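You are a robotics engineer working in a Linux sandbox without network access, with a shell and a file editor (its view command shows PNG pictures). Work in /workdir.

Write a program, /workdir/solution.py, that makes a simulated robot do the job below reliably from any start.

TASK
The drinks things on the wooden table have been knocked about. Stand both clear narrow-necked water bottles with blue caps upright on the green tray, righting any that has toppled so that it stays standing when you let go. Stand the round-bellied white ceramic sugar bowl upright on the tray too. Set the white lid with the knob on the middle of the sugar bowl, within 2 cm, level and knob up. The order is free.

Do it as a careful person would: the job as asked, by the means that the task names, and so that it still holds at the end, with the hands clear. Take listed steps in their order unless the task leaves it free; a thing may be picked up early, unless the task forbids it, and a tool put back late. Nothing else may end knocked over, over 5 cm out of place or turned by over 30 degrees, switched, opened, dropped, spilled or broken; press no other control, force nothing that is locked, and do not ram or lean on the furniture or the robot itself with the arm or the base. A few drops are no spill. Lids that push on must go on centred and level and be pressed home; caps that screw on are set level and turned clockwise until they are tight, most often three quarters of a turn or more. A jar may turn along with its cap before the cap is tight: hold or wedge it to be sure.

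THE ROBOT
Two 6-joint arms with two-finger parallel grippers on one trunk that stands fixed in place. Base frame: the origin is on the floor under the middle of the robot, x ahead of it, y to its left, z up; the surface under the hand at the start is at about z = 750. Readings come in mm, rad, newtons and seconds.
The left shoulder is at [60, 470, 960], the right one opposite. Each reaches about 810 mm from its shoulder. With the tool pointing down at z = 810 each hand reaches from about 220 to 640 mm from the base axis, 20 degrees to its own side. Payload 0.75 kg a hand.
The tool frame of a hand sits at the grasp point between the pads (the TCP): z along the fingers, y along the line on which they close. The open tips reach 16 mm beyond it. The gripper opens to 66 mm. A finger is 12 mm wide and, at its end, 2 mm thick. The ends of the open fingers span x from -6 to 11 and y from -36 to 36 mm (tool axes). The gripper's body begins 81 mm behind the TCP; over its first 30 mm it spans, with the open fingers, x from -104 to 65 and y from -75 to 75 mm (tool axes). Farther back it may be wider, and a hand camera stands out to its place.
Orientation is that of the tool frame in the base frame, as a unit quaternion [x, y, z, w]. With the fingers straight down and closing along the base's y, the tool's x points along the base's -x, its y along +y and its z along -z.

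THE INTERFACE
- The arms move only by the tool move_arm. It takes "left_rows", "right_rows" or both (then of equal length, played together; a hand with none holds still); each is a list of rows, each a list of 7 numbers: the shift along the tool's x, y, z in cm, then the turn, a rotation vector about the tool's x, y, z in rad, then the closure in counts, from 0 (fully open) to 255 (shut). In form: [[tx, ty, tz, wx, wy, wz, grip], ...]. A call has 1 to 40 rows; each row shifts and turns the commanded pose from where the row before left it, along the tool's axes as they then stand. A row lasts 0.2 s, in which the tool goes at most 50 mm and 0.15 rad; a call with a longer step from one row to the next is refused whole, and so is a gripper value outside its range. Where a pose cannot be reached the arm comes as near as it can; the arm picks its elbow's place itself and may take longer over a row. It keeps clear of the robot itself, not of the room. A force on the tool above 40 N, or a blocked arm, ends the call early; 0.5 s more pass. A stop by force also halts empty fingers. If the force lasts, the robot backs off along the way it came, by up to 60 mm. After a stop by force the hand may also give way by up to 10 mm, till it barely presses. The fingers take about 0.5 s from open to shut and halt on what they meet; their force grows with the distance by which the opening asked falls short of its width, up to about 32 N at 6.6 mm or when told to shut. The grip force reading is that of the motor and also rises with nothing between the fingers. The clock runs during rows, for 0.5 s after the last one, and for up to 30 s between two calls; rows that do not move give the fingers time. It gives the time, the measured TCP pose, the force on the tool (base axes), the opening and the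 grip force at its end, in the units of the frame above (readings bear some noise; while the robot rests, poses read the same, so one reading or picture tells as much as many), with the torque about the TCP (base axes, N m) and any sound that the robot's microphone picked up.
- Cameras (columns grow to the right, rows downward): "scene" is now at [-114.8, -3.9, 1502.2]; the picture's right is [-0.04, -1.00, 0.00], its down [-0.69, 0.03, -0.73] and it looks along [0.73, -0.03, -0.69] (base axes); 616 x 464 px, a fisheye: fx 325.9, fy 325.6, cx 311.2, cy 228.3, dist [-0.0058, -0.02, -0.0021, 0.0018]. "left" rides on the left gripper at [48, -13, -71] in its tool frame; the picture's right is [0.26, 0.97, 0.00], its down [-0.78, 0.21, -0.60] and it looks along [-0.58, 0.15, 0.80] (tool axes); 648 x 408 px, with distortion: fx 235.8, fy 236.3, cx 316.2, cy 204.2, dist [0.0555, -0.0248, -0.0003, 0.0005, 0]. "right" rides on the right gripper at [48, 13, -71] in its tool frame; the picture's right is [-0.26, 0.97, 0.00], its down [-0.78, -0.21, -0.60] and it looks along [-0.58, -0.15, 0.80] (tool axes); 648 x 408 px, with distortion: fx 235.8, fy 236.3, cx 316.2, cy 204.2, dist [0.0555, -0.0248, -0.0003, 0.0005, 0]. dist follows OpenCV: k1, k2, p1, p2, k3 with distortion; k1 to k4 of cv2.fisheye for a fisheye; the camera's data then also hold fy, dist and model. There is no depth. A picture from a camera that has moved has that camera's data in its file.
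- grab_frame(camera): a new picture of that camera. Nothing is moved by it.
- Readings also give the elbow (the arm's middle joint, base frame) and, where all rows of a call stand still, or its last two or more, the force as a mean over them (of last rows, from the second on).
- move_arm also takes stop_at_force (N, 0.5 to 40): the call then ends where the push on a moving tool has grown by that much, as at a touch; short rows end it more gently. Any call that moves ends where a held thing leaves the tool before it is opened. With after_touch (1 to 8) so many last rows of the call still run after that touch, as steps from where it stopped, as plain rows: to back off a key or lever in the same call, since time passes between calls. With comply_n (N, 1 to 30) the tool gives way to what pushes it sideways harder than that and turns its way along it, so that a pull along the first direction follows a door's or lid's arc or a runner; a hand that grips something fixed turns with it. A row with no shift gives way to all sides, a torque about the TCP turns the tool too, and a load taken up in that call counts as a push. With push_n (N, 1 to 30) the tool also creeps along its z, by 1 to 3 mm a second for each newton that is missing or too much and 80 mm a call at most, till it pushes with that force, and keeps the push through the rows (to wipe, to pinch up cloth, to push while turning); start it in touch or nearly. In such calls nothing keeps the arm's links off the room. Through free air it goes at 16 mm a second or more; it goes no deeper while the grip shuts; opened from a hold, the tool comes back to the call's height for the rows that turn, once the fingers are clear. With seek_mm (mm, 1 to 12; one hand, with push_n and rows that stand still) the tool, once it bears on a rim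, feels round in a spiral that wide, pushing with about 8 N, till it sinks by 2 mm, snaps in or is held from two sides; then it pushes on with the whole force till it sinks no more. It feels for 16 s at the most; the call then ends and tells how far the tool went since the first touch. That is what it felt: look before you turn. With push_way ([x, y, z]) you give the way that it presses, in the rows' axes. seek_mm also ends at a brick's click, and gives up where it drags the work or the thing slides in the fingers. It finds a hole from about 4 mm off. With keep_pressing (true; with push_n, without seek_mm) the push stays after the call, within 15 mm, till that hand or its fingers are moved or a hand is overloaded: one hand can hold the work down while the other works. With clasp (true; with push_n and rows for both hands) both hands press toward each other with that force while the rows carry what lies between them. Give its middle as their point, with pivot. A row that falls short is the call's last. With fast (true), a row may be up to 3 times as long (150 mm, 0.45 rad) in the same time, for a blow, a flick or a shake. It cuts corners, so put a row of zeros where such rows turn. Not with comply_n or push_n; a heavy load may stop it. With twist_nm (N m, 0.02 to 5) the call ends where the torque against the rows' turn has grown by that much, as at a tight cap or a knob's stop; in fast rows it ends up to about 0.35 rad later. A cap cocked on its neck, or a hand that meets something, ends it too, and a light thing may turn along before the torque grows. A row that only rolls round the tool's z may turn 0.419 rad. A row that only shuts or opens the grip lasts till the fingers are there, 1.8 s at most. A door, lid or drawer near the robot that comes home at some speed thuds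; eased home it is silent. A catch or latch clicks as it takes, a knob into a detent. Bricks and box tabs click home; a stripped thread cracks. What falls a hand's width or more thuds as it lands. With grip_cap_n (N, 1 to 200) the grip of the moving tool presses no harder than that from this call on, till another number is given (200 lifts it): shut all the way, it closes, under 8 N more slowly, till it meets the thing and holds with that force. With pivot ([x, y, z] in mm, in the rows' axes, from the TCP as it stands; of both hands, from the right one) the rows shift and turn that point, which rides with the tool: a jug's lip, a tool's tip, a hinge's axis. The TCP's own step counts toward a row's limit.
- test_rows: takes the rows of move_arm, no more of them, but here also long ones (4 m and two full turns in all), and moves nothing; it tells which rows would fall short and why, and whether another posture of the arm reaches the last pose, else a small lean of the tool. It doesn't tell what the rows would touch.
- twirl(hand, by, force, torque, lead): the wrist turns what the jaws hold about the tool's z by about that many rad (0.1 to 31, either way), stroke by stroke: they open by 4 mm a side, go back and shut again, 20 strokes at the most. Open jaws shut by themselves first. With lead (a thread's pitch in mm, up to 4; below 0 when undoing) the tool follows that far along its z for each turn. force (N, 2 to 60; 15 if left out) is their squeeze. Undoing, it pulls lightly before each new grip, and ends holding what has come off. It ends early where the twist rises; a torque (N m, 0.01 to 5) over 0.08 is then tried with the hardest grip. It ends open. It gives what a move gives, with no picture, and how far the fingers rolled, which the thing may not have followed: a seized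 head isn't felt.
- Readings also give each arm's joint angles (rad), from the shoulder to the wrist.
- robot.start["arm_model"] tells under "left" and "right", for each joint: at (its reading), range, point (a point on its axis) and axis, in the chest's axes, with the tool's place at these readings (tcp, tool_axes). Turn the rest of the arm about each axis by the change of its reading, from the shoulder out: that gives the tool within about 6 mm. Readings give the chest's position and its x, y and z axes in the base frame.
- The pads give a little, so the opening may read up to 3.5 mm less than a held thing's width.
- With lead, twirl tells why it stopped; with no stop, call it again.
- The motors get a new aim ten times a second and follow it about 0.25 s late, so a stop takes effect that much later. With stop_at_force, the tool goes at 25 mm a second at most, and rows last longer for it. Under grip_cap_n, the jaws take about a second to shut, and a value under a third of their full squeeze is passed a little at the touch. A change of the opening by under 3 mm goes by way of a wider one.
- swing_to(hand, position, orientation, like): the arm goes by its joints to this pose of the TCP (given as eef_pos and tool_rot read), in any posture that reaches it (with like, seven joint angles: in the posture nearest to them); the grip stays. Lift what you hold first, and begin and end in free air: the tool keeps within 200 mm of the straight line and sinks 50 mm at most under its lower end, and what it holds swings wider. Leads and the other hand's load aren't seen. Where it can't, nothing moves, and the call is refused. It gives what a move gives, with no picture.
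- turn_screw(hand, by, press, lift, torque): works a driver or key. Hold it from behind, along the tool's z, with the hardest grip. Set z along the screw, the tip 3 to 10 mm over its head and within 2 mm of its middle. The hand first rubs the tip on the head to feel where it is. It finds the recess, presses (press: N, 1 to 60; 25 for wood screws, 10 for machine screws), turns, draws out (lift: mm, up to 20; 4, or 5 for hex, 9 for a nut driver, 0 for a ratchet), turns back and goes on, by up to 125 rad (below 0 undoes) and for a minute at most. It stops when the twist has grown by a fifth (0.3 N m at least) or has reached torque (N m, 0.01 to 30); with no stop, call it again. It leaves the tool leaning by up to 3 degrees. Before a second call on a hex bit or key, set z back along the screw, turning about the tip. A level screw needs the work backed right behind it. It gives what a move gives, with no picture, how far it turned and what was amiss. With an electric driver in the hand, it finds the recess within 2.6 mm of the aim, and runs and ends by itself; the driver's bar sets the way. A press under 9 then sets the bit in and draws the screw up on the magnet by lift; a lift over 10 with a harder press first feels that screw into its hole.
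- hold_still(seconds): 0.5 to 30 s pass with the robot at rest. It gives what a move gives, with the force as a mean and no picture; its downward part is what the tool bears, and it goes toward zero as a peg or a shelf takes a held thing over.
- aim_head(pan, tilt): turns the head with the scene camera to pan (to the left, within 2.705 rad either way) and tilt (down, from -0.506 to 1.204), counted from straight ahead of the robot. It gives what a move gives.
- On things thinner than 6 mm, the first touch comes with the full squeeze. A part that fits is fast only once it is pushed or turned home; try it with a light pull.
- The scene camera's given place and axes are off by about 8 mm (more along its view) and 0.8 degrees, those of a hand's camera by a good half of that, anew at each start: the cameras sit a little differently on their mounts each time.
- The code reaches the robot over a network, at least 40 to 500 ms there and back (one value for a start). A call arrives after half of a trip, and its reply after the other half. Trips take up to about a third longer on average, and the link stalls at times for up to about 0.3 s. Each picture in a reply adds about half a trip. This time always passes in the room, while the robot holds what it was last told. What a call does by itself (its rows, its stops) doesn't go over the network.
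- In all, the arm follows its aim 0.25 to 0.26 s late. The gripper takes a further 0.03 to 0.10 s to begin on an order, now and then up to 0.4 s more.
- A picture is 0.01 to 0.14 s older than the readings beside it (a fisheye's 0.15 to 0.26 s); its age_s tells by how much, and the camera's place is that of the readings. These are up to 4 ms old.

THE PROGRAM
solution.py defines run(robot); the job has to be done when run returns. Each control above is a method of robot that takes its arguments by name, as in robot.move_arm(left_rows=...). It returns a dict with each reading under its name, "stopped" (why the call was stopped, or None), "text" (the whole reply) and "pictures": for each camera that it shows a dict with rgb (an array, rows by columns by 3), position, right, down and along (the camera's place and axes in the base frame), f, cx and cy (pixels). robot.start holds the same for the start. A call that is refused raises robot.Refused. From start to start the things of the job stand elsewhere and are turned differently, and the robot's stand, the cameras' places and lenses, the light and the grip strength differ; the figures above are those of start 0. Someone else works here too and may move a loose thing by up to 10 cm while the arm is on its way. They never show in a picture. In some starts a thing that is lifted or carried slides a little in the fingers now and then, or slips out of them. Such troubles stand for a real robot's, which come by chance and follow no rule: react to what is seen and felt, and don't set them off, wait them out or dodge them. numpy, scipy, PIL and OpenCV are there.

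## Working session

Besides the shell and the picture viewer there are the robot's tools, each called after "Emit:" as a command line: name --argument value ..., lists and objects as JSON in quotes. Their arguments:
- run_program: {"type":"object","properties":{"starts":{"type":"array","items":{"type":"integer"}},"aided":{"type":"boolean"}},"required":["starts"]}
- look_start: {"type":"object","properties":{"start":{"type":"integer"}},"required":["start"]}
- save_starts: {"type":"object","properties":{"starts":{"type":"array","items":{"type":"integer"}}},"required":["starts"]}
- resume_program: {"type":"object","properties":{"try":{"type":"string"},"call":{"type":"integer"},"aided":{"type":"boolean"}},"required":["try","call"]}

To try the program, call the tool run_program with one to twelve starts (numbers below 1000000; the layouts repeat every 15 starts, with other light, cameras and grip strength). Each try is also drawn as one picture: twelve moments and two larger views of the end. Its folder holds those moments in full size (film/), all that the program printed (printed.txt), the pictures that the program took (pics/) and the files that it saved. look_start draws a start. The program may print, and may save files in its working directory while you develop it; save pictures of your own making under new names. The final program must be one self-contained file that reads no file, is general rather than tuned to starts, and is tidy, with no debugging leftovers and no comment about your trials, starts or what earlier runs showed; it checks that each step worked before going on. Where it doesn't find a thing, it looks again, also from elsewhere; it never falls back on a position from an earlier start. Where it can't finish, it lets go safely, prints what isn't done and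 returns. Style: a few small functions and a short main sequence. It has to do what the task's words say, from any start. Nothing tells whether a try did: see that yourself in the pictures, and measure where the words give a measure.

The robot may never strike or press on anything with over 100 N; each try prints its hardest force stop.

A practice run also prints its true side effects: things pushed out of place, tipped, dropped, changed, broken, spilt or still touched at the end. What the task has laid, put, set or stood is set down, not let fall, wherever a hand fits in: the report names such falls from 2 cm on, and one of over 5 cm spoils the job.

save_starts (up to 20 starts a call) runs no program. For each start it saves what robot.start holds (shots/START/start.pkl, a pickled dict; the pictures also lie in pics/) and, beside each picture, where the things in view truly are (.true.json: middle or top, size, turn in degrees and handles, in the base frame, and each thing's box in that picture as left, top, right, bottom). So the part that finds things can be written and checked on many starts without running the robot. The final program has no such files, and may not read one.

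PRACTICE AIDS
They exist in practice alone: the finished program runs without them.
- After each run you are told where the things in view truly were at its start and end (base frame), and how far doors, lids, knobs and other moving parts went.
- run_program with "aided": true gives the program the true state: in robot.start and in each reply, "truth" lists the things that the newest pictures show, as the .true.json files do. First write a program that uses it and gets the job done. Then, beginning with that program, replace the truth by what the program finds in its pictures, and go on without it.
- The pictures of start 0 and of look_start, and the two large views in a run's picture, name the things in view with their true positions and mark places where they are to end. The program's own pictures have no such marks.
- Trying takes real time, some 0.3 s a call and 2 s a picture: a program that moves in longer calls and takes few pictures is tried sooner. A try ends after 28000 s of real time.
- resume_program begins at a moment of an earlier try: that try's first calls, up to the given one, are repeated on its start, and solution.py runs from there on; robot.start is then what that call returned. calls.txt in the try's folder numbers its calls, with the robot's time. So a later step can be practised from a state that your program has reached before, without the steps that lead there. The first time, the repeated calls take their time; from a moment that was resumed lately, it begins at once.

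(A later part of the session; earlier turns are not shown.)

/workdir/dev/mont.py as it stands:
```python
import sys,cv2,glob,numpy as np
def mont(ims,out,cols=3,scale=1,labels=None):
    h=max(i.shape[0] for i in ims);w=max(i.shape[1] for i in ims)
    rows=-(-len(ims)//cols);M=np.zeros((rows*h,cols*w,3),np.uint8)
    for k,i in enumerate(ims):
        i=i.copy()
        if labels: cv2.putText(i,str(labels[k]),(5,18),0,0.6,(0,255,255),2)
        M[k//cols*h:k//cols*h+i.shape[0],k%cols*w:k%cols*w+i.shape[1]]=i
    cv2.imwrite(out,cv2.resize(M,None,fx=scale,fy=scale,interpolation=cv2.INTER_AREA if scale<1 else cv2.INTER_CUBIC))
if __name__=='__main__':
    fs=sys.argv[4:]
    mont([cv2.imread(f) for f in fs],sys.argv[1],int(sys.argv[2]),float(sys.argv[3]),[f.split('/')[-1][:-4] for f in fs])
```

View /workdir/v/a.png

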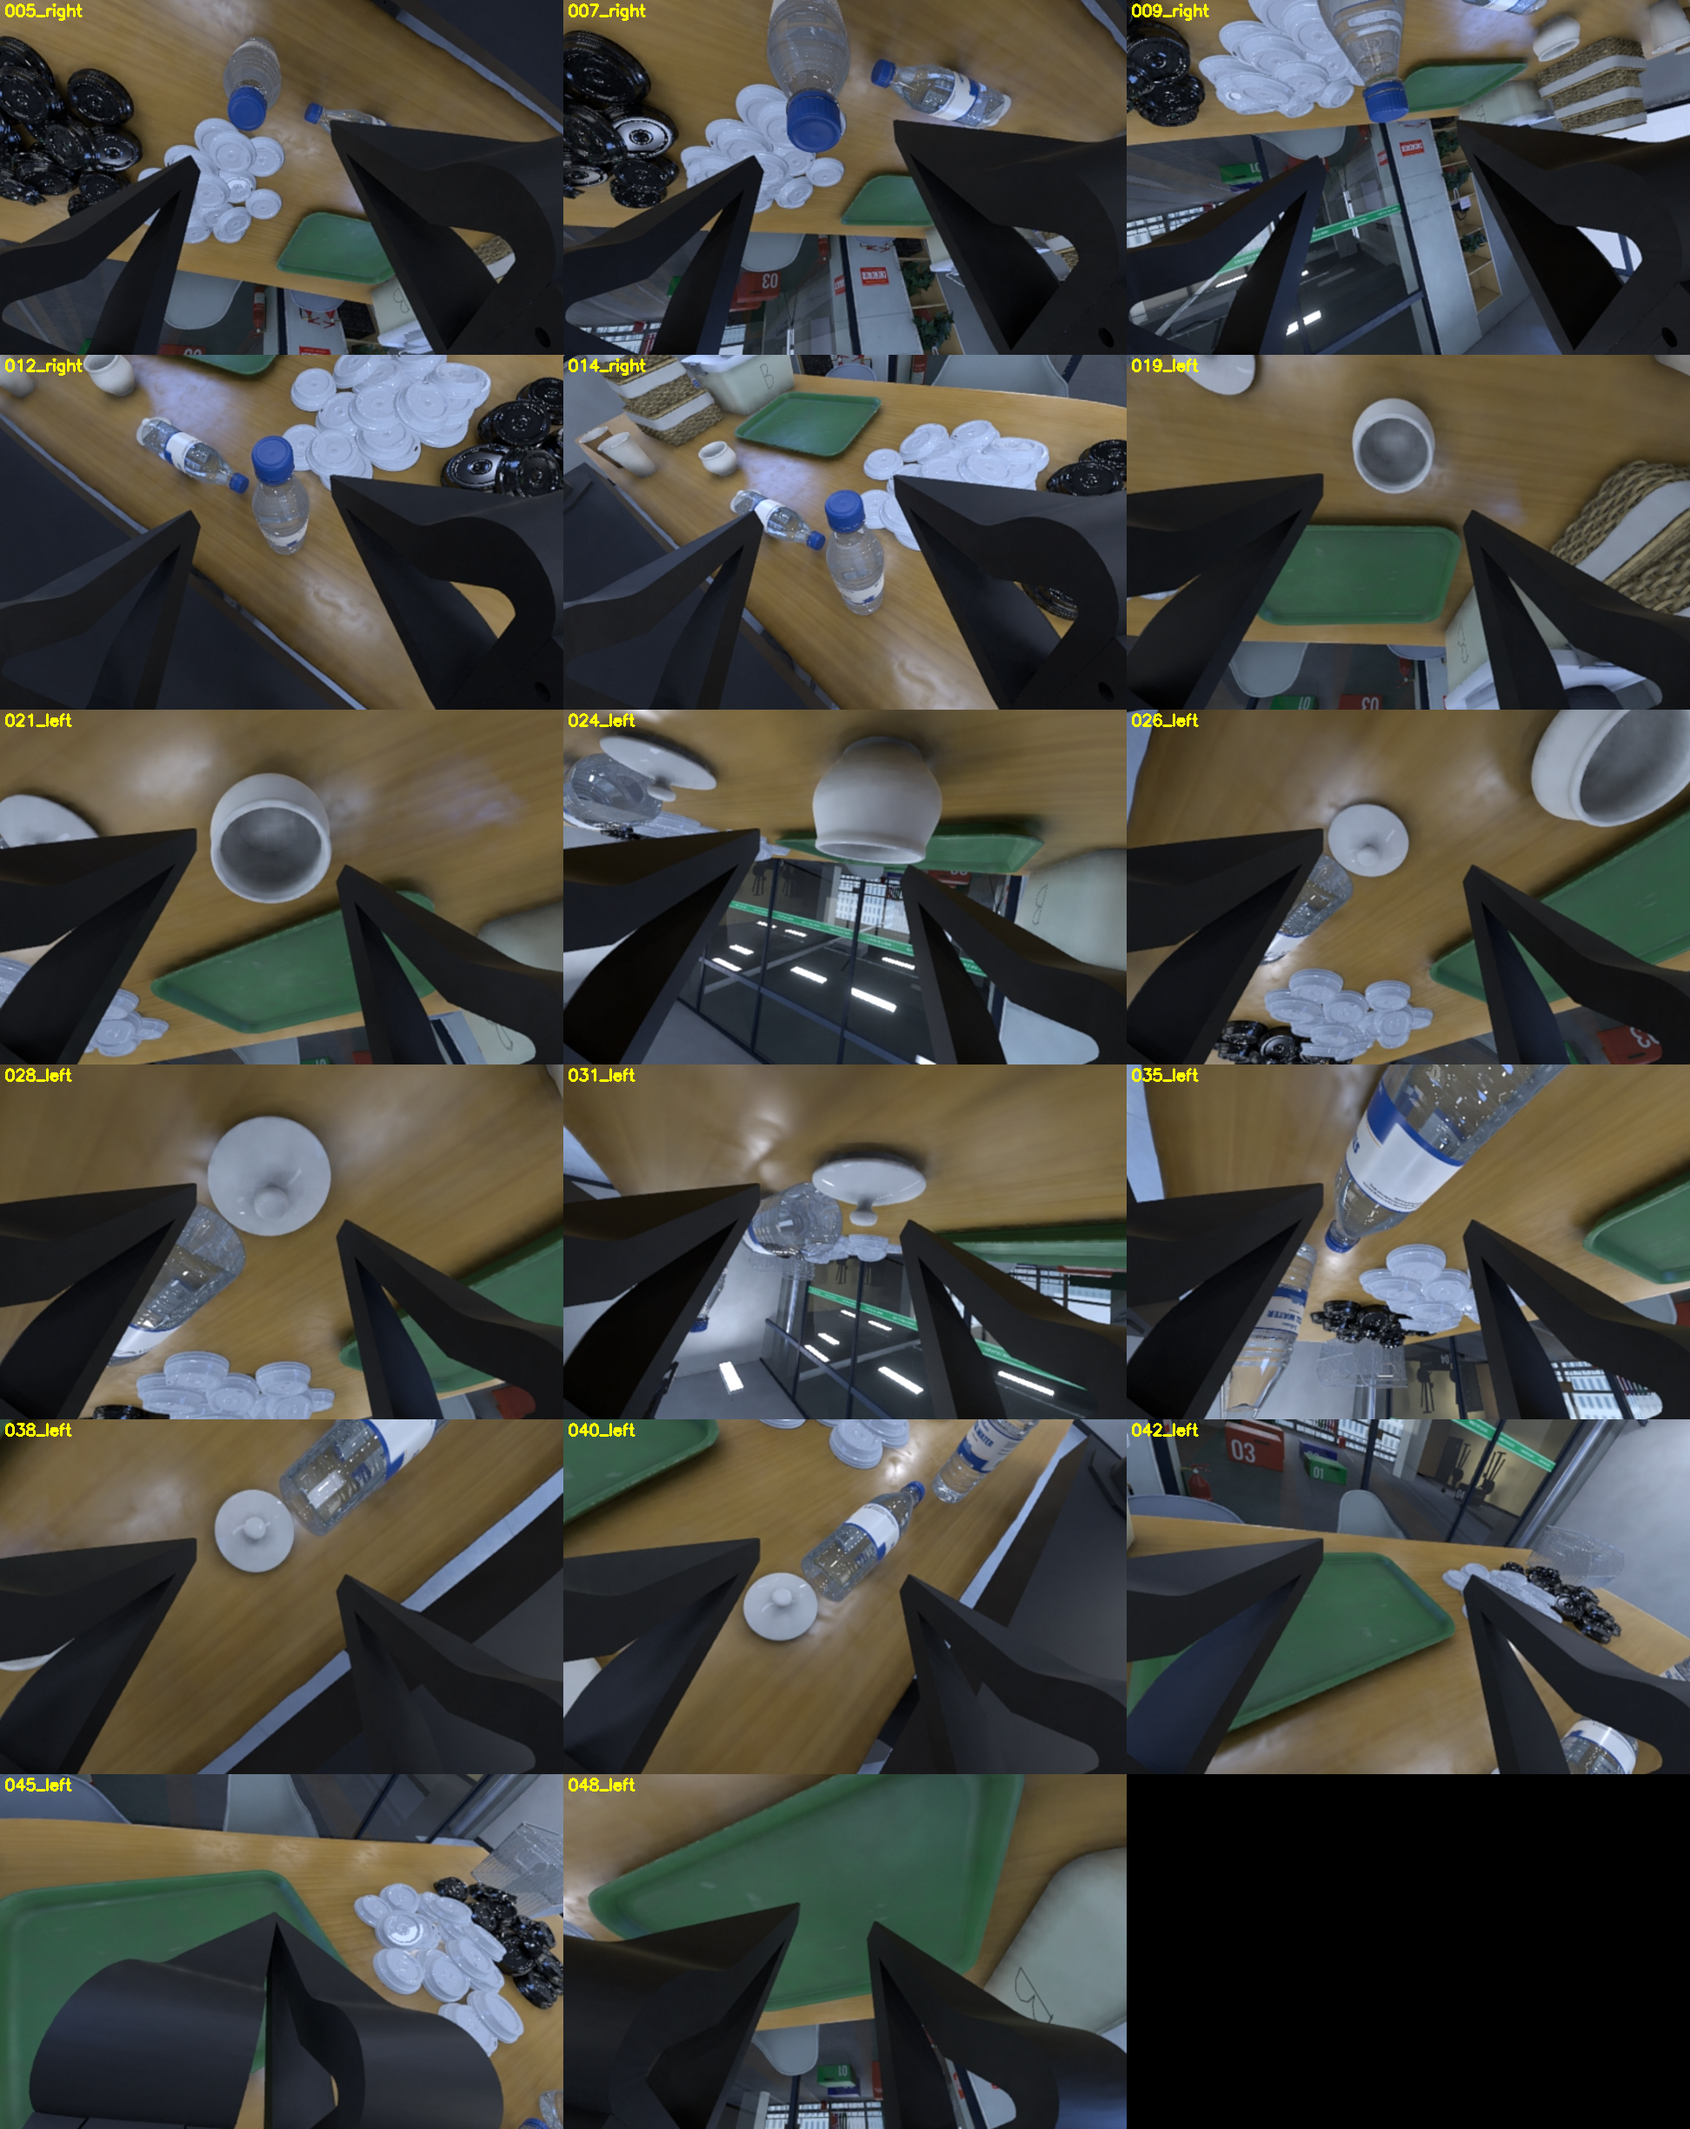

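```bash
cd /workdir; python3 -c "
import cv2,sys
sys.path.insert(0,'dev')
from mont import mont
P='runs/003_start0/pics/'
def c(f,x,y,flip=True,w=90,h=80):
    i=cv2.imread(P+f+'.png')[max(0,y-h):y+h,x-w:x+w]
    i=cv2.resize(i,None,fx=3,fy=3,interpolation=cv2.INTER_CUBIC)
    return i[::-1,::-1] if flip else i
mont([c('024_left',360,105),c('031_left',350,140),c('009_right',290,85),c('014_right',330,220,False),c('021_left',310,145),c('028_left',310,130)],'v/a.png',3)
"
```

```text
(no output)
```

View /workdir/v/a.png

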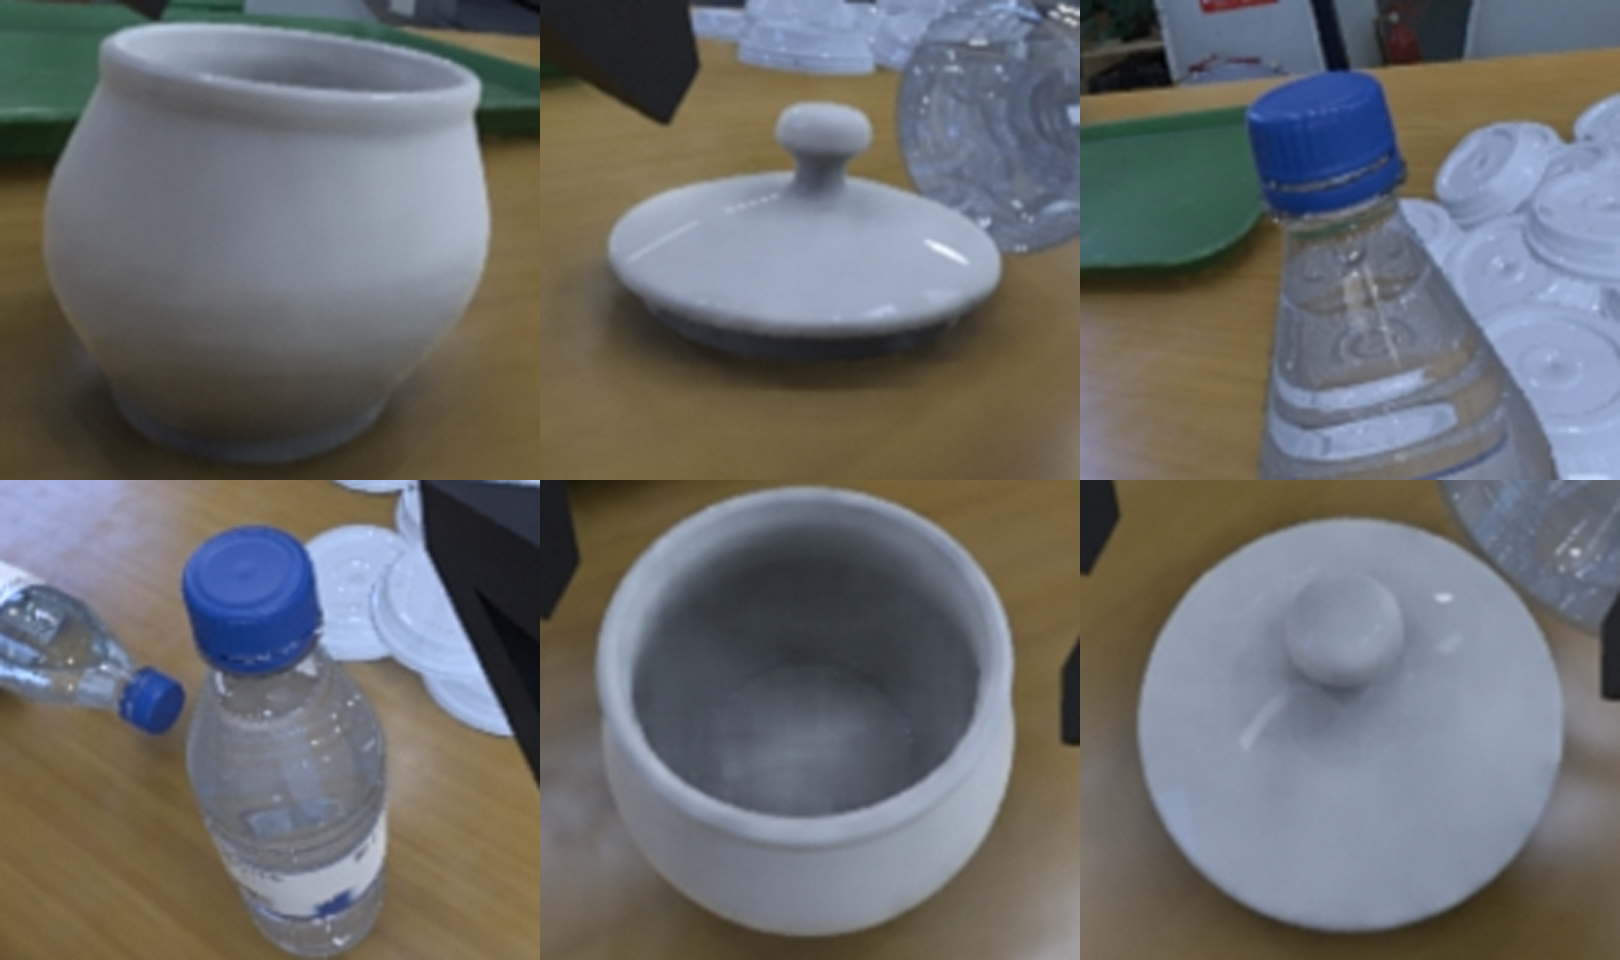

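```bash
cd /workdir; cat > dev/vis.py <<'EOF'
import numpy as np, cv2
from scipy.spatial.transform import Rotation as Rot
from scipy.ndimage import map_coordinates, gaussian_filter1d
class Cam:
    def __init__(s,pic):
        s.pic=pic; s.rgb=pic['rgb'].astype(np.float32)
        s.p=np.array(pic['position'],float)
        s.R=Rot.from_matrix(np.array([pic['right'],pic['down'],pic['along']]).T).as_matrix()
        s.f=np.array([pic['f'],pic.get('fy',pic['f'])]); s.c=np.array([pic['cx'],pic['cy']]); s.k=np.array(pic['dist']); s.fish=pic['model']=='fisheye'
    def lens(s,q):
        k=s.k
        if s.fish:
            r=np.hypot(q[...,0],q[...,1])+1e-9; t=np.arctan2(r,q[...,2]); t2=t*t
            u=q[...,:2]*(t*(1+t2*(k[0]+t2*(k[1]+t2*(k[2]+t2*k[3]))))/r)[...,None]
        else:
            u=q[...,:2]/np.maximum(q[...,2:],1e-3); r2=np.minimum((u*u).sum(-1),3.5); x,y=u[...,0],u[...,1]
            u=u*(1+r2*(k[0]+r2*(k[1]+r2*k[4])))[...,None]+np.stack([2*k[2]*x*y+k[3]*(r2+2*x*x),k[2]*(r2+2*y*y)+2*k[3]*x*y],-1)
        return u*s.f+s.c
    def project(s,P,R=None,p=None):
        return s.lens((np.asarray(P,float)-(s.p if p is None else p))@(s.R if R is None else R))
def tool(r,hand):
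    return Rot.from_quat(r[hand+'_tool_rot']).as_matrix(),np.array(r[hand+'_eef_pos'])
EOF
python3 -c "
import sys,pickle; sys.path.insert(0,'dev')
from vis import *
np.set_printoptions(precision=2,suppress=True,linewidth=200)
for s in range(8):
    st=pickle.load(open(f'shots/{s}/start.pkl','rb'))
    for h in('left','right'):
        c=Cam(st['pictures'][h]);R,p=tool(st,h)
        print(s,h,R.T@(c.p-p),np.degrees(Rot.from_matrix(R.T@c.R).as_rotvec()),c.f,c.c,c.k[:2],c.rgb.shape,st[h+'_opening'])
    c=Cam(st['pictures']['scene']);print(c.f,c.c,c.k,c.rgb.shape)
log=pickle.load(open('runs/003_start0/log.pkl','rb'))
print(log[3].keys(),log[3]['text'],log[3]['truth'].keys() if hasattr(log[3]['truth'],'keys') else log[3]['truth'][:3])
print({k:v for k,v in log[3]['pictures']['right'].items() if k!='rgb'})
"
```

```text
0 left [ 46.9  -12.07 -70.59] [-31.13 -23.91  72.35] [235.8 236.3] [316.2 204.2] [ 0.06 -0.02] (408, 648, 3) 66.2
0 right [ 48.24  13.24 -71.28] [-25.67 -33.31 100.85] [235.8 236.3] [316.2 204.2] [ 0.06 -0.02] (408, 648, 3) 66.3
[325.9 325.6] [311.2 228.3] [-0.01 -0.02 -0.    0.  ] (464, 616, 3)
1 left [ 47.77 -13.62 -70.58] [-30.98 -24.01  72.4 ] [235.8 236.3] [316.2 204.2] [ 0.06 -0.02] (408, 648, 3) 66.1
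1 right [ 47.45  12.85 -71.54] [-25.64 -33.38 100.77] [235.8 236.3] [316.2 204.2] [ 0.06 -0.02] (408, 648, 3) 66.0
[325.9 325.6] [311.2 228.3] [-0.01 -0.02 -0.    0.  ] (464, 616, 3)
2 left [ 48.26 -13.84 -70.33] [-31.1  -23.99  72.49] [235.8 236.3] [316.2 204.2] [ 0.06 -0.02] (408, 648, 3) 66.0
2 right [ 47.73  12.65 -71.07] [-25.65 -33.41 100.78] [235.8 236.3] [316.2 204.2] [ 0.06 -0.02] (408, 648, 3) 65.9
[325.9 325.6] [311.2 228.3] [-0.01 -0.02 -0.    0.  ] (464, 616, 3)
3 left [ 48.68 -12.87 -70.49] [-31.17 -23.97  72.4 ] [235.8 236.3] [316.2 204.2] [ 0.06 -0.02] (408, 648, 3) 66.1
3 right [ 48.57  12.44 -71.17] [-25.77 -33.4  100.75] [235.8 236.3] [316.2 204.2] [ 0.06 -0.02] (408, 648, 3) 66.1
[325.9 325.6] [311.2 228.3] [-0.01 -0.02 -0.    0.  ] (464, 616, 3)
4 left [ 47.41 -11.9  -70.53] [-31.18 -23.86  72.46] [235.8 236.3] [316.2 204.2] [ 0.06 -0.02] (408, 648, 3) 65.9
4 right [ 48.73  12.84 -71.37] [-25.78 -33.36 100.75] [235.8 236.3] [316.2 204.2] [ 0.06 -0.02] (408, 648, 3) 66.1
[325.9 325.6] [311.2 228.3] [-0.01 -0.02 -0.    0.  ] (464, 616, 3)
5 left [ 47.74 -11.87 -70.49] [-31.17 -23.98  72.4 ] [235.8 236.3] [316.2 204.2] [ 0.06 -0.02] (408, 648, 3) 66.2
5 right [ 48.39  12.68 -71.45] [-25.75 -33.52 100.78] [235.8 236.3] [316.2 204.2] [ 0.06 -0.02] (408, 648, 3) 66.2
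[325.9 325.6] [311.2 228.3] [-0.01 -0.02 -0.    0.  ] (464, 616, 3)
6 left [ 48.94 -11.88 -69.88] [-31.15 -24.01  72.32] [235.8 236.3] [316.2 204.2] [ 0.06 -0.02] (408, 648, 3) 66.4
6 right [ 48.6   12.88 -71.34] [-25.51 -33.37 100.74] [235.8 236.3] [316.2 204.2] [ 0.06 -0.02] (408, 648, 3) 66.3
[325.9 325.6] [311.2 228.3] [-0.01 -0.02 -0.    0.  ] (464, 616, 3)
7 left [ 48.74 -13.31 -70.87] [-31.04 -23.96  72.39] [235.8 236.3] [316.2 204.2] [ 0.06 -0.02] (408, 648, 3) 66.0
7 right [ 47.67  12.2  -71.1 ] [-25.68 -33.34 100.75] [235.8 236.3] [316.2 204.2] [ 0.06 -0.02] (408, 648, 3) 65.9
[325.9 325.6] [311.2 228.3] [-0.01 -0.02 -0.    0.  ] (464, 616, 3)
dict_keys(['stopped', 'text', 'taken', 'truth', 'pictures']) taken [{'name': 'water bottle', 'centre': [340.0, -50.0, 782.0], 'size': [64.0, 64.0, 213.0], 'yaw': 1.0, 'tilt': 90, 'foot_top_z': [740.0, 824.0]}, {'name': 'canteen tray', 'top': [702.0, 209.0, 754.0], 'size': [370.0, 260.0], 'yaw': 96.0}, {'name': 'water bottle', 'centre': [314.0, -265.0, 856.0], 'size': [64.0, 64.0, 213.0], 'yaw': 145.0, 'tilt': 0, 'foot_top_z': [750.0, 963.0]}]
{'position': array([ 256.7, -284.6, 1129.4]), 'right': array([-0.43,  0.9 ,  0.  ]), 'down': array([0.73, 0.34, 0.59]), 'along': array([ 0.53,  0.26, -0.81]), 'f': 235.8, 'cx': 316.2, 'cy': 204.2, 'fy': 236.3, 'dist': array([ 0.06, -0.02, -0.  ,  0.  ,  0.  ]), 'model': 'radial', 'age_s': 0.028}
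```

```bash
cd /workdir; python3 -c "
import cv2,sys,numpy as np
sys.path.insert(0,'dev')
from mont import mont
P='runs/003_start0/pics/'
ims=[]
for f in('038_left','012_right'):
    i=cv2.imread(P+f+'.png').astype(float)
    i=(255*(i/255)**0.55).astype(np.uint8)
    i=cv2.resize(i,None,fx=1.5,fy=1.5,interpolation=cv2.INTER_CUBIC)
    for x in range(0,648,50): cv2.putText(i,str(x),(int(x*1.5),12),0,0.4,(0,0,255),1); cv2.line(i,(int(x*1.5),12),(int(x*1.5),22),(0,0,255))
    for y in range(50,408,50): cv2.putText(i,str(y),(0,int(y*1.5)),0,0.4,(0,0,255),1); cv2.line(i,(0,int(y*1.5)),(20,int(y*1.5)),(0,0,255))
    ims.append(i)
mont(ims,'v/a.png',2)
"
```

```text
(no output)
```

View /workdir/v/a.png

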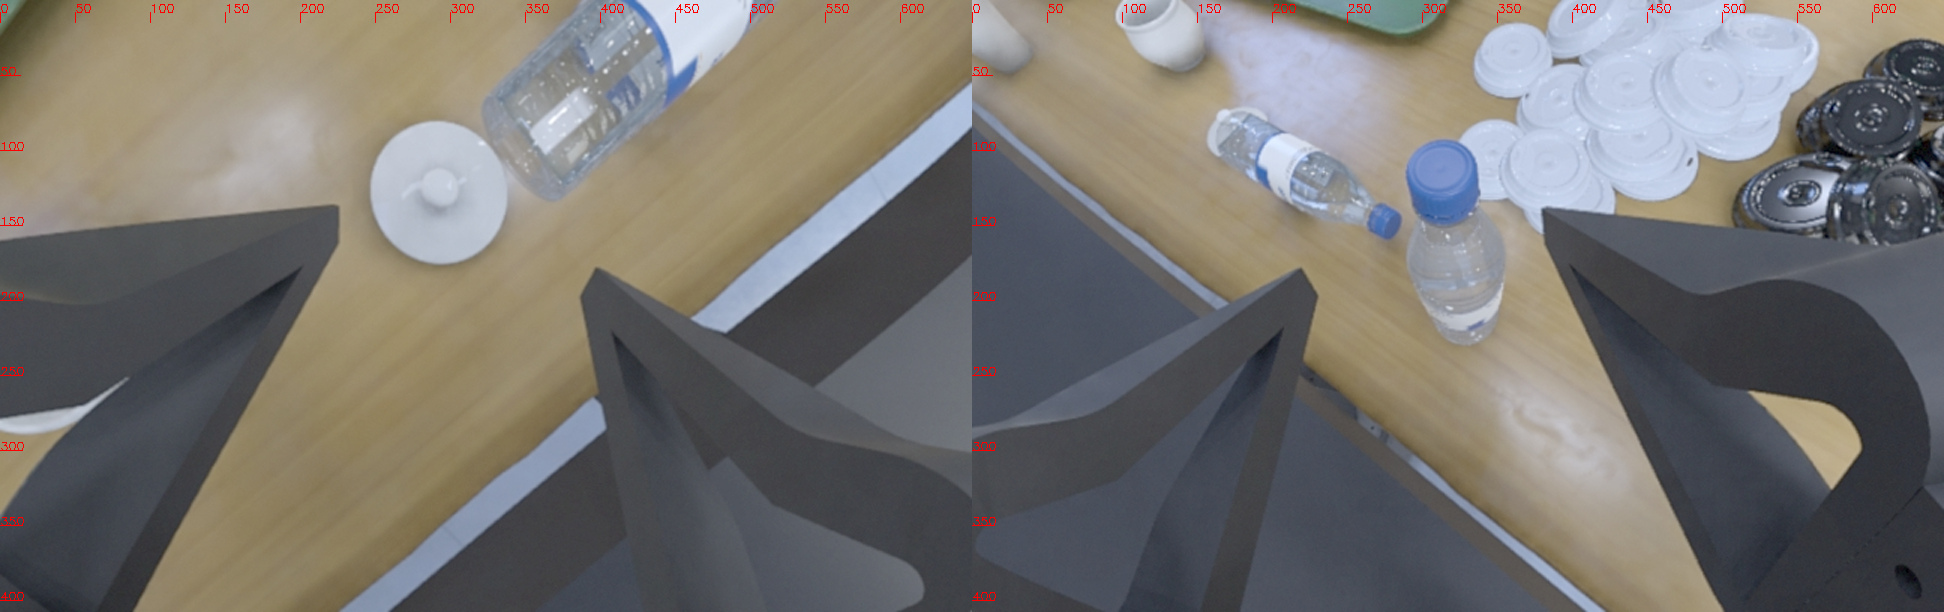

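```bash
cd /workdir; cat >> dev/vis.py <<'EOF'
def mount(hand):
    s=1 if hand=='left' else -1
    return Rot.from_matrix(np.array([[.26*s,.97,0],[-.78,.21*s,-.60],[-.58,.15*s,.80]]).T).as_matrix(),np.array([48,-13.*s,-71])
def feature(rgb,kind):
    r,g,b=rgb[...,0],rgb[...,1],rgb[...,2]
    return {'white':lambda:np.minimum(r,b),'blue':lambda:b-r,'green':lambda:g-r,'dark':lambda:-np.maximum(r,b)}[kind]()
def edges(F,px,n,reach):
    t=np.arange(-reach-1,reach+1.01,.5)
    q=px[:,None]+t[None,:,None]*n[:,None]
    v=map_coordinates(F,[q[...,1],q[...,0]],order=1,mode='nearest')
    g=-gaussian_filter1d(v,1.5,axis=1,order=1)*2
    i=np.argmax(g[:,2:-2],1)+2;k=np.arange(len(px))
    a,b,c=g[k,i-1],g[k,i],g[k,i+1]
    d=t[i]+.5*np.clip(.5*(a-c)/np.minimum(a-2*b+c,-1e-6),-1,1)
    h,w=F.shape
    ok=(px>3).all(1)&(px<[w-4,h-4]).all(1)&(b>=a)&(b>=c)
    return d,np.where(ok,b,0)
def lathe(profile,n=72):
    a=np.linspace(0,2*np.pi,n,endpoint=False)
    return np.concatenate([np.c_[r*np.cos(a),r*np.sin(a),np.full(n,h)] for r,h in profile])
def outline(px,n=90):
    """indices i,j and weight w of n samples along the convex hull, and outward normals"""
    idx=cv2.convexHull(px.astype(np.float32),returnPoints=False)[:,0];idx=np.r_[idx,idx[0]]
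    e=np.diff(px[idx],axis=0);L=np.linalg.norm(e,axis=1)+1e-9;S=np.r_[0,np.cumsum(L)]
    s=(np.arange(n)+.5)*S[-1]/n;k=np.searchsorted(S,s)-1
    N=np.c_[e[k,1],-e[k,0]]/L[k,None]
    N*=np.sign(((px[idx[k]]-px.mean(0))*N).sum())
    return idx[k],idx[k+1],((s-S[k])/L[k])[:,None],N
EOF
cat > dev/fing.py <<'EOF'
import sys,pickle; sys.path.insert(0,'dev')
from vis import *
from mont import mont
from scipy.optimize import least_squares
np.set_printoptions(precision=2,suppress=True,linewidth=200)
views=[]
for s in range(20):
    st=pickle.load(open(f'shots/{s}/start.pkl','rb'))
    for h in('left','right'):
        c=Cam(st['pictures'][h]);R,p=tool(st,h); views.append((s,h,c,R.T@c.R,st[h+'_opening']))
MR={h:Rot.from_matrix([v[3] for v in views if v[1]==h]).mean().as_matrix() for h in('left','right')}
for h in MR: print(h,MR[h].T.round(4).tolist())
# shape: upper-back(x,y) at z=-20, tip upper (x,y), tip z, tip lower x, lower-back x at z=-20
def pts(g,side):
    A,B,C,D,E=[g[0],33+g[1],-20],[g[2],33+g[3],g[4]],[g[2],33,g[4]],[g[5],33,g[4]],[g[6],33,-20]
    out=[];seg=[]
    for k,(a,b,t) in enumerate(((A,B,np.linspace(0,.93,16)),(C,D,np.linspace(.2,.8,8)),(D,E,np.linspace(.05,1,16)))):
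        a,b=np.array(a)*[1,side,1],np.array(b)*[1,side,1]
        out.append(a+t[:,None]*(b-a));seg.append(np.tile(b-a,(len(t),1)))
    return np.concatenate(out),np.concatenate(seg)
def proj(v,th,P):
    return v[2].project(P,MR[v[1]]@Rot.from_rotvec(th[3:]/100).as_matrix(),mount(v[1])[1]+th[:3])
g=np.array([16,14,6,2,16,-6,-16.]);T=np.zeros((len(views),6))
def obs(v,th,g,reach):
    P=[];Q=[];N=[]
    for side in(-1,1):
        p,d=pts(g,side);px=proj(v,th,p);e=proj(v,th,p+.01*d)-px;n=np.c_[e[:,1],-e[:,0]]/np.linalg.norm(e,axis=1)[:,None]*(-side)
        Q.append(px);N.append(n)
    Q,N=np.concatenate(Q),np.concatenate(N)
    F=-np.log(np.maximum(v[2].rgb[...,0],v[2].rgb[...,2])+10) if reach>4 else feature(v[2].rgb,'dark')/100
    d,w=edges(F,Q,N,reach)
    return Q+d[:,None]*N,N,w>.06
def res(v,th,g,o):
    px=proj(v,th,np.concatenate([pts(g,-1)[0],pts(g,1)[0]]))
    return ((px-o[0])*o[1]).sum(1)*o[2]
pri=lambda th:th/np.array([3,3,3,.5,.5,.5])
for it,reach in enumerate((25,25,20,12,8,5,3,3,3)):
    O=[obs(v,t,g,reach) for v,t in zip(views,T)]
    sc=max(.3,reach/8)
    def f(x):
        r=[]
        for k,v in enumerate(views):
            th=x[7+6*k:13+6*k];e=res(v,th,x[:7],O[k])/sc
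            r+=[np.sign(e)*np.sqrt(np.log1p(e*e))*.5,pri(th)]
        return np.concatenate(r)
    sp=np.zeros((86*len(views),7+6*len(views)));sp[:,:7]=1
    for k in range(len(views)): sp[86*k:86*k+86,7+6*k:13+6*k]=1
    x=least_squares(f,np.r_[g,T.ravel()],jac_sparsity=sp,max_nfev=15).x
    g,T=x[:7],x[7:].reshape(-1,6)
    print(reach,g,np.median([np.median(abs(res(v,t,g,o))[o[2]]) for v,t,o in zip(views,T,O)]))
print(T.mean(0),T.std(0)); print(T[:8])
print(np.array([np.median(abs(res(v,t,g,o))[o[2]]) for v,t,o in zip(views,T,O)]))
pickle.dump((g,T,MR),open('dev/fing.pkl','wb'))
ims=[]
for v,t in list(zip(views,T))[:4]:
    im=v[2].pic['rgb'][...,::-1].copy()
    for q in proj(v,t,np.concatenate([pts(g,-1)[0],pts(g,1)[0]])): cv2.circle(im,tuple(q.round().astype(int)),1,(0,0,255),-1)
    ims.append(im)
mont(ims,'v/a.png',2)
EOF
time python3 dev/fing.py
```

```text
left [[0.2563, 0.9666, 0.0003], [-0.7761, 0.206, -0.596], [-0.5761, 0.1525, 0.803]]
right [[-0.2559, 0.9667, 0.0003], [-0.7759, -0.2052, -0.5965], [-0.5766, -0.1528, 0.8026]]
25 [17.36 12.75  9.93 -0.73 14.49 -0.05 -6.59] 0.618346815732201
25 [17.22 13.44  9.91 -0.84 14.97 -0.46 -6.95] 0.4914679613527734
20 [17.16 13.65  9.84 -0.67 15.03 -0.47 -7.04] 0.42067908968732537
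12 [17.27 13.34  9.86 -0.76 15.15 -0.45 -7.17] 0.3289084012951925
8 [17.45 12.79  9.95 -1.05 15.22 -0.4  -7.29] 0.2717492887704286
5 [17.65 12.24  9.99 -1.29 15.35 -0.37 -7.43] 0.2169261750080833
3 [17.92 11.61 10.06 -1.49 15.73 -0.52 -7.75] 0.1490411021971035
3 [17.87 11.65 10.02 -1.39 15.64 -0.53 -7.74] 0.15104341716614783
3 [17.87 11.65 10.02 -1.4  15.64 -0.53 -7.74] 0.14512624277945724
[ 0.    0.91 -0.    0.12  0.04  0.21] [3.4  2.62 4.91 0.28 0.26 0.69]
[[-0.29  3.18  4.7  -0.35 -0.36  0.05]
 [-0.54  5.2   0.27  0.12  0.46  0.94]
 [-6.29  2.75  3.25 -0.07 -0.26  0.48]
 [ 1.41  1.29  5.17  0.52  0.38  1.28]
 [ 1.45 -1.32  1.33  0.35 -0.25  0.12]
 [ 3.6   0.35 -2.34  0.46  0.11  1.24]
 [ 4.61  3.13 -2.49  0.48  0.17 -0.39]
 [-7.02  1.02  8.02 -0.22  0.48  0.76]]
[0.16 0.16 0.15 0.17 0.13 0.13 0.13 0.22 0.13 0.13 0.15 0.16 0.11 0.14 0.13 0.13 0.14 0.2  0.08 0.14 0.12 0.15 0.13 0.16 0.24 0.13 0.17 0.14 0.15 0.16 0.17 0.14 0.22 0.22 0.2  0.17 0.13 0.22 0.1
 0.14]
real	0m20.204s
user	0m19.849s
sys	0m0.424s
```

View /workdir/v/a.png

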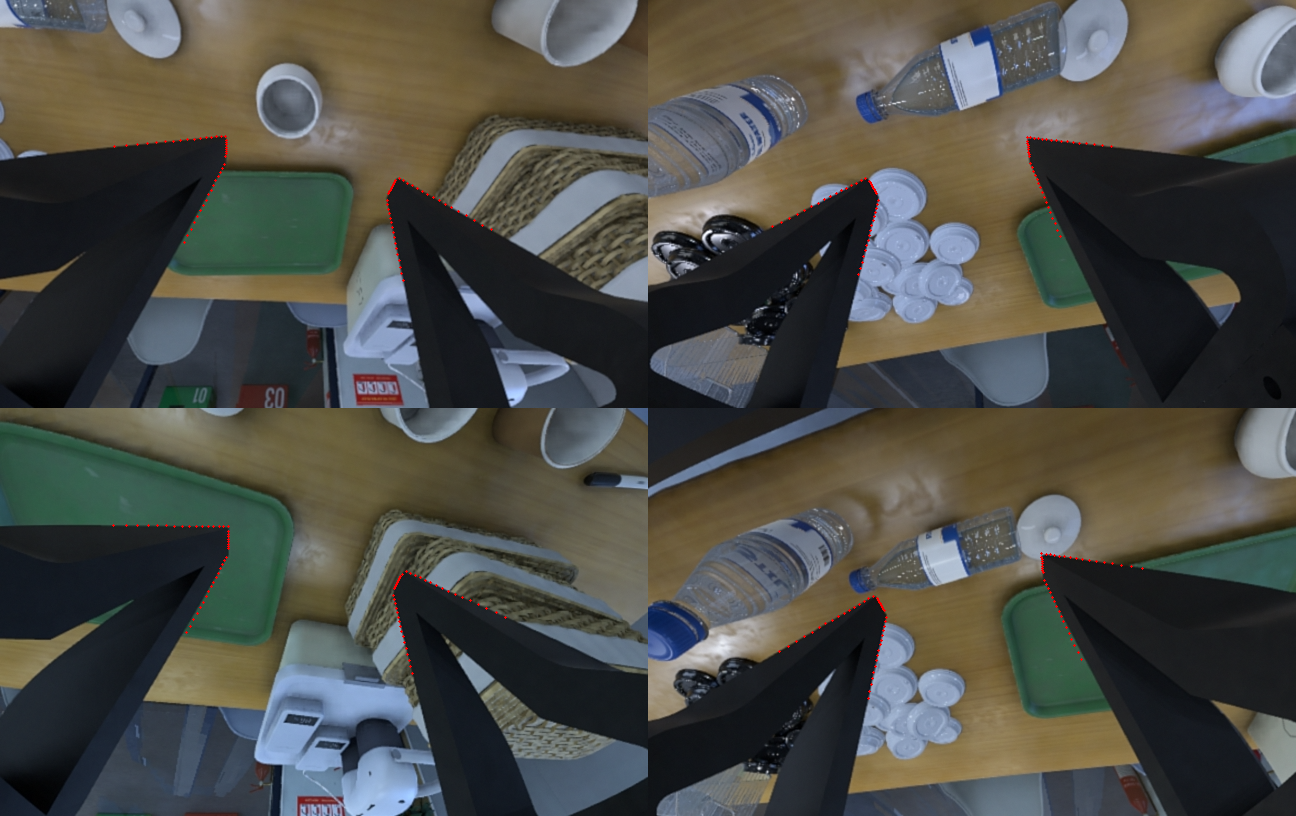

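```bash
cd /workdir; cat > dev/bundle.py <<'EOF'
import sys,pickle; sys.path.insert(0,'dev')
from vis import *
from mont import mont
from scipy.optimize import least_squares
np.set_printoptions(precision=1,suppress=True,linewidth=200)
g,T,MR=pickle.load(open('dev/fing.pkl','rb'))
log=pickle.load(open('runs/003_start0/log.pkl','rb'))
def tray(rad,z,dx=0):
    a=np.linspace(0,np.pi/2,10)
    return np.concatenate([np.c_[sx*(185+dx-rad+rad*np.cos(a)),sy*(130+dx-rad+rad*np.sin(a)),np.full(10,z)] for sx in(-1,1) for sy in(-1,1)])
def rz(a): return Rot.from_euler('z',a,degrees=True).as_matrix()
S0=np.array([28,38,44.5,44,42.,38.5,37, 39,9,36,12, 15.5,14.5,16,-11, 30,21,0])
SS=np.array([3,3,.3,2,2,2,2, .5,3,2,3, 1,1,1,3, 10,3,1])
def shapes(S):
    bowl=lathe([(S[0],0),(S[1],16),(S[3]-1,26),(S[2],33),(S[3],40),(S[4],46),(S[5],62),(S[6],65)])
    lid=lathe([(S[7],S[8]),(S[9],S[10])])
    cap=lathe([(S[11],5),(S[12],6.5),(S[13],S[14])])
    return [('white',bowl+[409,275,750]),('white',lid+[351,98,750]),('blue',cap+[314,-265,959.5]),
      ('blue',cap@(rz(1)@Rot.from_euler('x',90,degrees=True).as_matrix()).T+[342.5,-153,782]),('green',tray(S[15],S[16],S[17])@rz(96).T+[702,209,750])]
views=[];last=None
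for r in log:
    if 'left_eef_pos' in r: last=r
    for h,p in r['pictures'].items():
        c=Cam(p)
        if h!='scene':
            k=0 if h=='left' else 1
            c.Rt=c.R@MR[h].T;c.pt=c.p-c.Rt@mount(h)[1]
            c.M=MR[h]@Rot.from_rotvec(T[k,3:]/100).as_matrix();c.m=mount(h)[1]+T[k,:3]
            c.q=last[h+'_joint angles']
        else: c.Rt,c.pt,c.M,c.m,c.q=c.R,c.p,np.eye(3),np.zeros(3),None
        c.h=h;views.append(c)
def pose(c,th):
    R=Rot.from_rotvec(np.radians(th[3:])).as_matrix()@c.Rt
    return R@c.M,c.pt+th[:3]+R@c.m
def observe(c,th,sh,reach):
    R,p=pose(c,th);out=[]
    dark=cv2.dilate((c.rgb.max(2)<55).astype(np.uint8),np.ones((7,7),np.uint8))
    for k,(kind,P) in enumerate(sh):
        q=(P-p)@R
        if q[:,2].min()<20 or (k!=4 and q[:,2].mean()>600 and c.h!='scene'): continue
        if k==4:
            px=c.project(P,R,p);u=q[:,:2]/q[:,2:];i,j,w,_=outline(u*300,120)
            X=P[i]*(1-w)+P[j]*w;px=c.project(X,R,p);e=c.project(X+.001*(P[j]-P[i]),R,p)-px;N=np.c_[e[:,1],-e[:,0]]/np.linalg.norm(e,axis=1)[:,None]
            N*=np.sign(((c.project(X+.01*(X-P.mean(0)),R,p)-px)*N).sum(1))[:,None]
        else:
            i,j,w,N=outline(c.project(P,R,p),50);px=c.project(P[i]*(1-w)+P[j]*w,R,p)
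        d,s=edges(feature(c.rgb,kind),px,N,reach);Q=px+d[:,None]*N
        ok=(s>6)&(map_coordinates(dark,Q.T[::-1],order=0,mode='nearest')==0)
        out.append((k,i[ok],j[ok],w[ok],Q[ok],N[ok]))
    return out
def res(c,th,sh,O):
    R,p=pose(c,th)
    return np.concatenate([np.zeros(0)]+[((c.project(sh[k][1][i]*(1-w)+sh[k][1][j]*w,R,p)-Q)*N).sum(1) for k,i,j,w,Q,N in O])
rob=lambda e:np.sign(e)*np.sqrt(np.log1p(e*e))*.5
def pri(c,th): return th/np.array([8,8,8,4,4,4])
TH=np.zeros((len(views),6));S=S0.copy()
for reach in(25,25,20,15,10,6,4):
    sh=shapes(S)
    for k,c in enumerate(views):
        O=observe(c,TH[k],sh,reach if c.h!='scene' else min(reach,8))
        TH[k]=least_squares(lambda t:np.r_[rob(res(c,t,sh,O)/(reach/6)),pri(c,t)],TH[k],max_nfev=20).x
n=len(S)
for reach in(4,3,3):
    O=[observe(c,t,shapes(S),reach) for c,t in zip(views,TH)]
    def f(x):
        sh=shapes(x[:n]);return np.concatenate([(x[:n]-S0)/SS]+[np.r_[rob(res(c,x[n+6*k:n+6*k+6],sh,O[k])/.5),pri(c,x[n+6*k:n+6*k+6])] for k,c in enumerate(views)])
    x0=np.r_[S,TH.ravel()];sp=np.zeros((len(f(x0)),len(x0)));sp[:,:n]=1;a=n
    for k in range(len(views)):
        m=sum(len(o[1]) for o in O[k])+6;sp[a:a+m,n+6*k:n+6*k+6]=1;a+=m
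    x=least_squares(f,x0,jac_sparsity=sp,max_nfev=25,x_scale='jac').x;S,TH=x[:n],x[n:].reshape(-1,6)
    print(S)
ims=[];sh=shapes(S)
for k,c in enumerate(views):
    e=res(c,TH[k],sh,O[k]);print(k,c.h,c.pt.round(),'dp',TH[k,:3],'rot(tool axes)',c.Rt.T@TH[k,3:],len(e),np.median(abs(e)).round(2),c.q and [round(x,2) for x in c.q])
    im=c.pic['rgb'][...,::-1].copy();R,p=pose(c,TH[k])
    for kk,i,j,w,Q,N in O[k]:
        for q in c.project(sh[kk][1][i]*(1-w)+sh[kk][1][j]*w,R,p): cv2.circle(im,tuple(q.round().astype(int)),1,(0,0,255),-1)
    ims.append(im)
mont(ims,'v/a.png',5,.6,list(range(len(ims))))
EOF
time python3 dev/bundle.py
```

```text
[ 28.3  38.5  44.7  44.1  42.   40.1  38.9  39.3   8.   36.1  11.5  14.9  13.8  15.5 -11.9  30.9  32.1   3.2]
[ 28.5  38.4  44.7  44.1  42.   39.7  38.9  39.3   7.9  36.4  11.3  14.9  13.8  15.5 -12.   26.8  32.3   2.9]
[ 28.4  38.6  44.7  44.1  42.   39.3  39.   39.3   8.   36.5  11.3  14.9  13.8  15.6 -12.   25.   32.4   2.8]
0 scene [-115.   -4. 1502.] dp [-1.2 -6.  18. ] rot(tool axes) [-1.4 -0.8  0.5] 239 0.17 None
1 right [348. -63. 999.] dp [-2.4  6.3 -1.5] rot(tool axes) [-2.3 -0.9  0.8] 104 0.14 [0.95, 0.53, 0.0, 1.02, 0.0, 1.62, 0.95]
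2 left [ 349.  295. 1063.] dp [ 5.3 -1.7 -1.5] rot(tool axes) [-2.3 -3.5  5.9] 117 0.12 [0.55, -0.07, 0.0, 1.64, 0.0, 1.58, 0.55]
3 right [ 301. -264. 1058.] dp [-5.7  7.4 -2.9] rot(tool axes) [ 1.4 -4.2 -2.5] 151 0.39 [0.7, -0.13, 0.0, 1.73, 0.0, 1.55, 0.0]
4 right [ 305. -273.  999.] dp [-2.3  6.3  2.3] rot(tool axes) [ 0.1 -3.1  1.2] 167 0.25 [0.67, -0.31, 0.0, 2.13, 0.01, 1.03, -0.01]
5 right [ 260. -309. 1002.] dp [-3.2  4.3  7.4] rot(tool axes) [ 0.4 -3.5  0.8] 147 0.24 [0.68, -0.87, 0.0, 2.69, -0.01, 0.42, 0.02]
6 right [ 259. -309. 1001.] dp [-3.6  1.4  6.5] rot(tool axes) [0.3 2.7 1.3] 173 0.22 [0.67, -0.88, 0.0, 2.7, 0.01, 0.41, 2.96]
7 right [ 269. -300. 1006.] dp [-4.6 -1.   7.5] rot(tool axes) [1.2 2.8 2.2] 244 0.19 [0.68, -0.87, 0.0, 2.87, 0.07, -0.08, 2.94]
8 scene [-126.   -0. 1485.] dp [-0.7 -3.9 20.7] rot(tool axes) [-1.3 -0.7  0.3] 240 0.13 None
9 left [382. 277. 956.] dp [ 1.5 -3.3 -1. ] rot(tool axes) [-2.3 -3.8  7. ] 102 0.09 [0.54, 0.1, 0.0, 1.79, 0.0, 1.24, 0.55]
10 left [388. 286. 867.] dp [-0.8 -5.4 -0.8] rot(tool axes) [-3.8 -2.4  7.7] 95 0.2 [0.52, 0.23, 0.0, 1.95, 0.0, 0.95, 0.01]
11 left [349. 308. 835.] dp [ -8.7 -11.8  -4.2] rot(tool axes) [ 5.6 -4.3  7.4] 64 0.53 [0.51, 0.14, 0.0, 2.76, -0.01, -0.67, 0.01]
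12 left [333. 154. 883.] dp [-1.8 -6.7 -1.8] rot(tool axes) [-3.8 -2.3  7.7] 70 0.12 [0.87, 0.33, 0.0, 1.74, -0.01, 1.07, 0.0]
13 left [347. 108. 822.] dp [-3.2 -8.1 -2.2] rot(tool axes) [-4.1 -2.   5. ] 53 0.2 [0.9, 0.56, 0.0, 1.58, -0.0, 1.01, 0.0]
14 left [315. 150. 802.] dp [-18.7 -15.2   1.9] rot(tool axes) [ 1.7 -3.3  9. ] 75 0.33 [0.9, 0.35, 0.0, 2.43, -0.01, -0.44, 0.0]
15 scene [-126.   -0. 1485.] dp [-1.1 -0.7 21.3] rot(tool axes) [-1.3 -0.5  0.4] 211 0.15 None
16 left [333. -15. 861.] dp [ -3.2 -11.6  -3.9] rot(tool axes) [ 2.8 -0.8  3.4] 35 0.14 [1.06, 0.62, 0.0, 1.36, -0.01, 0.87, 0.01]
17 left [320. 131. 890.] dp [ 0.8 -6.5  2.4] rot(tool axes) [-1.4  0.3  6.2] 53 0.11 [0.92, 0.13, 0.0, 2.09, -0.01, 0.45, -2.99]
18 left [323. 129. 905.] dp [-13.4 -14.7   6.1] rot(tool axes) [-4.9 -0.9  7. ] 86 0.19 [0.91, 0.08, 0.0, 2.43, -0.02, -0.38, -2.99]
19 left [480. 279. 962.] dp [ 3.8 -2.   0.3] rot(tool axes) [-0.7  0.5  0.6] 61 1.3 [0.43, 0.26, 0.0, 2.44, 0.01, -1.13, -3.0]
20 left [599. 220. 962.] dp [  0.3 -11.6  -2.3] rot(tool axes) [-2.8 -0.9  7.7] 62 0.11 [0.44, 0.39, 0.0, 1.84, 0.02, -0.28, -2.98]
21 left [560. 280. 901.] dp [ 3.9 -3.1  6.5] rot(tool axes) [-3.7  0.1  5.2] 20 0.19 [0.36, 0.55, 0.0, 1.32, 0.01, 1.07, -0.01]
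22 scene [-126.   -0. 1485.] dp [-0.6 -4.4 20.7] rot(tool axes) [-1.3 -0.7  0.4] 231 0.14 None
real	0m18.164s
user	0m18.087s
sys	0m0.244s
```

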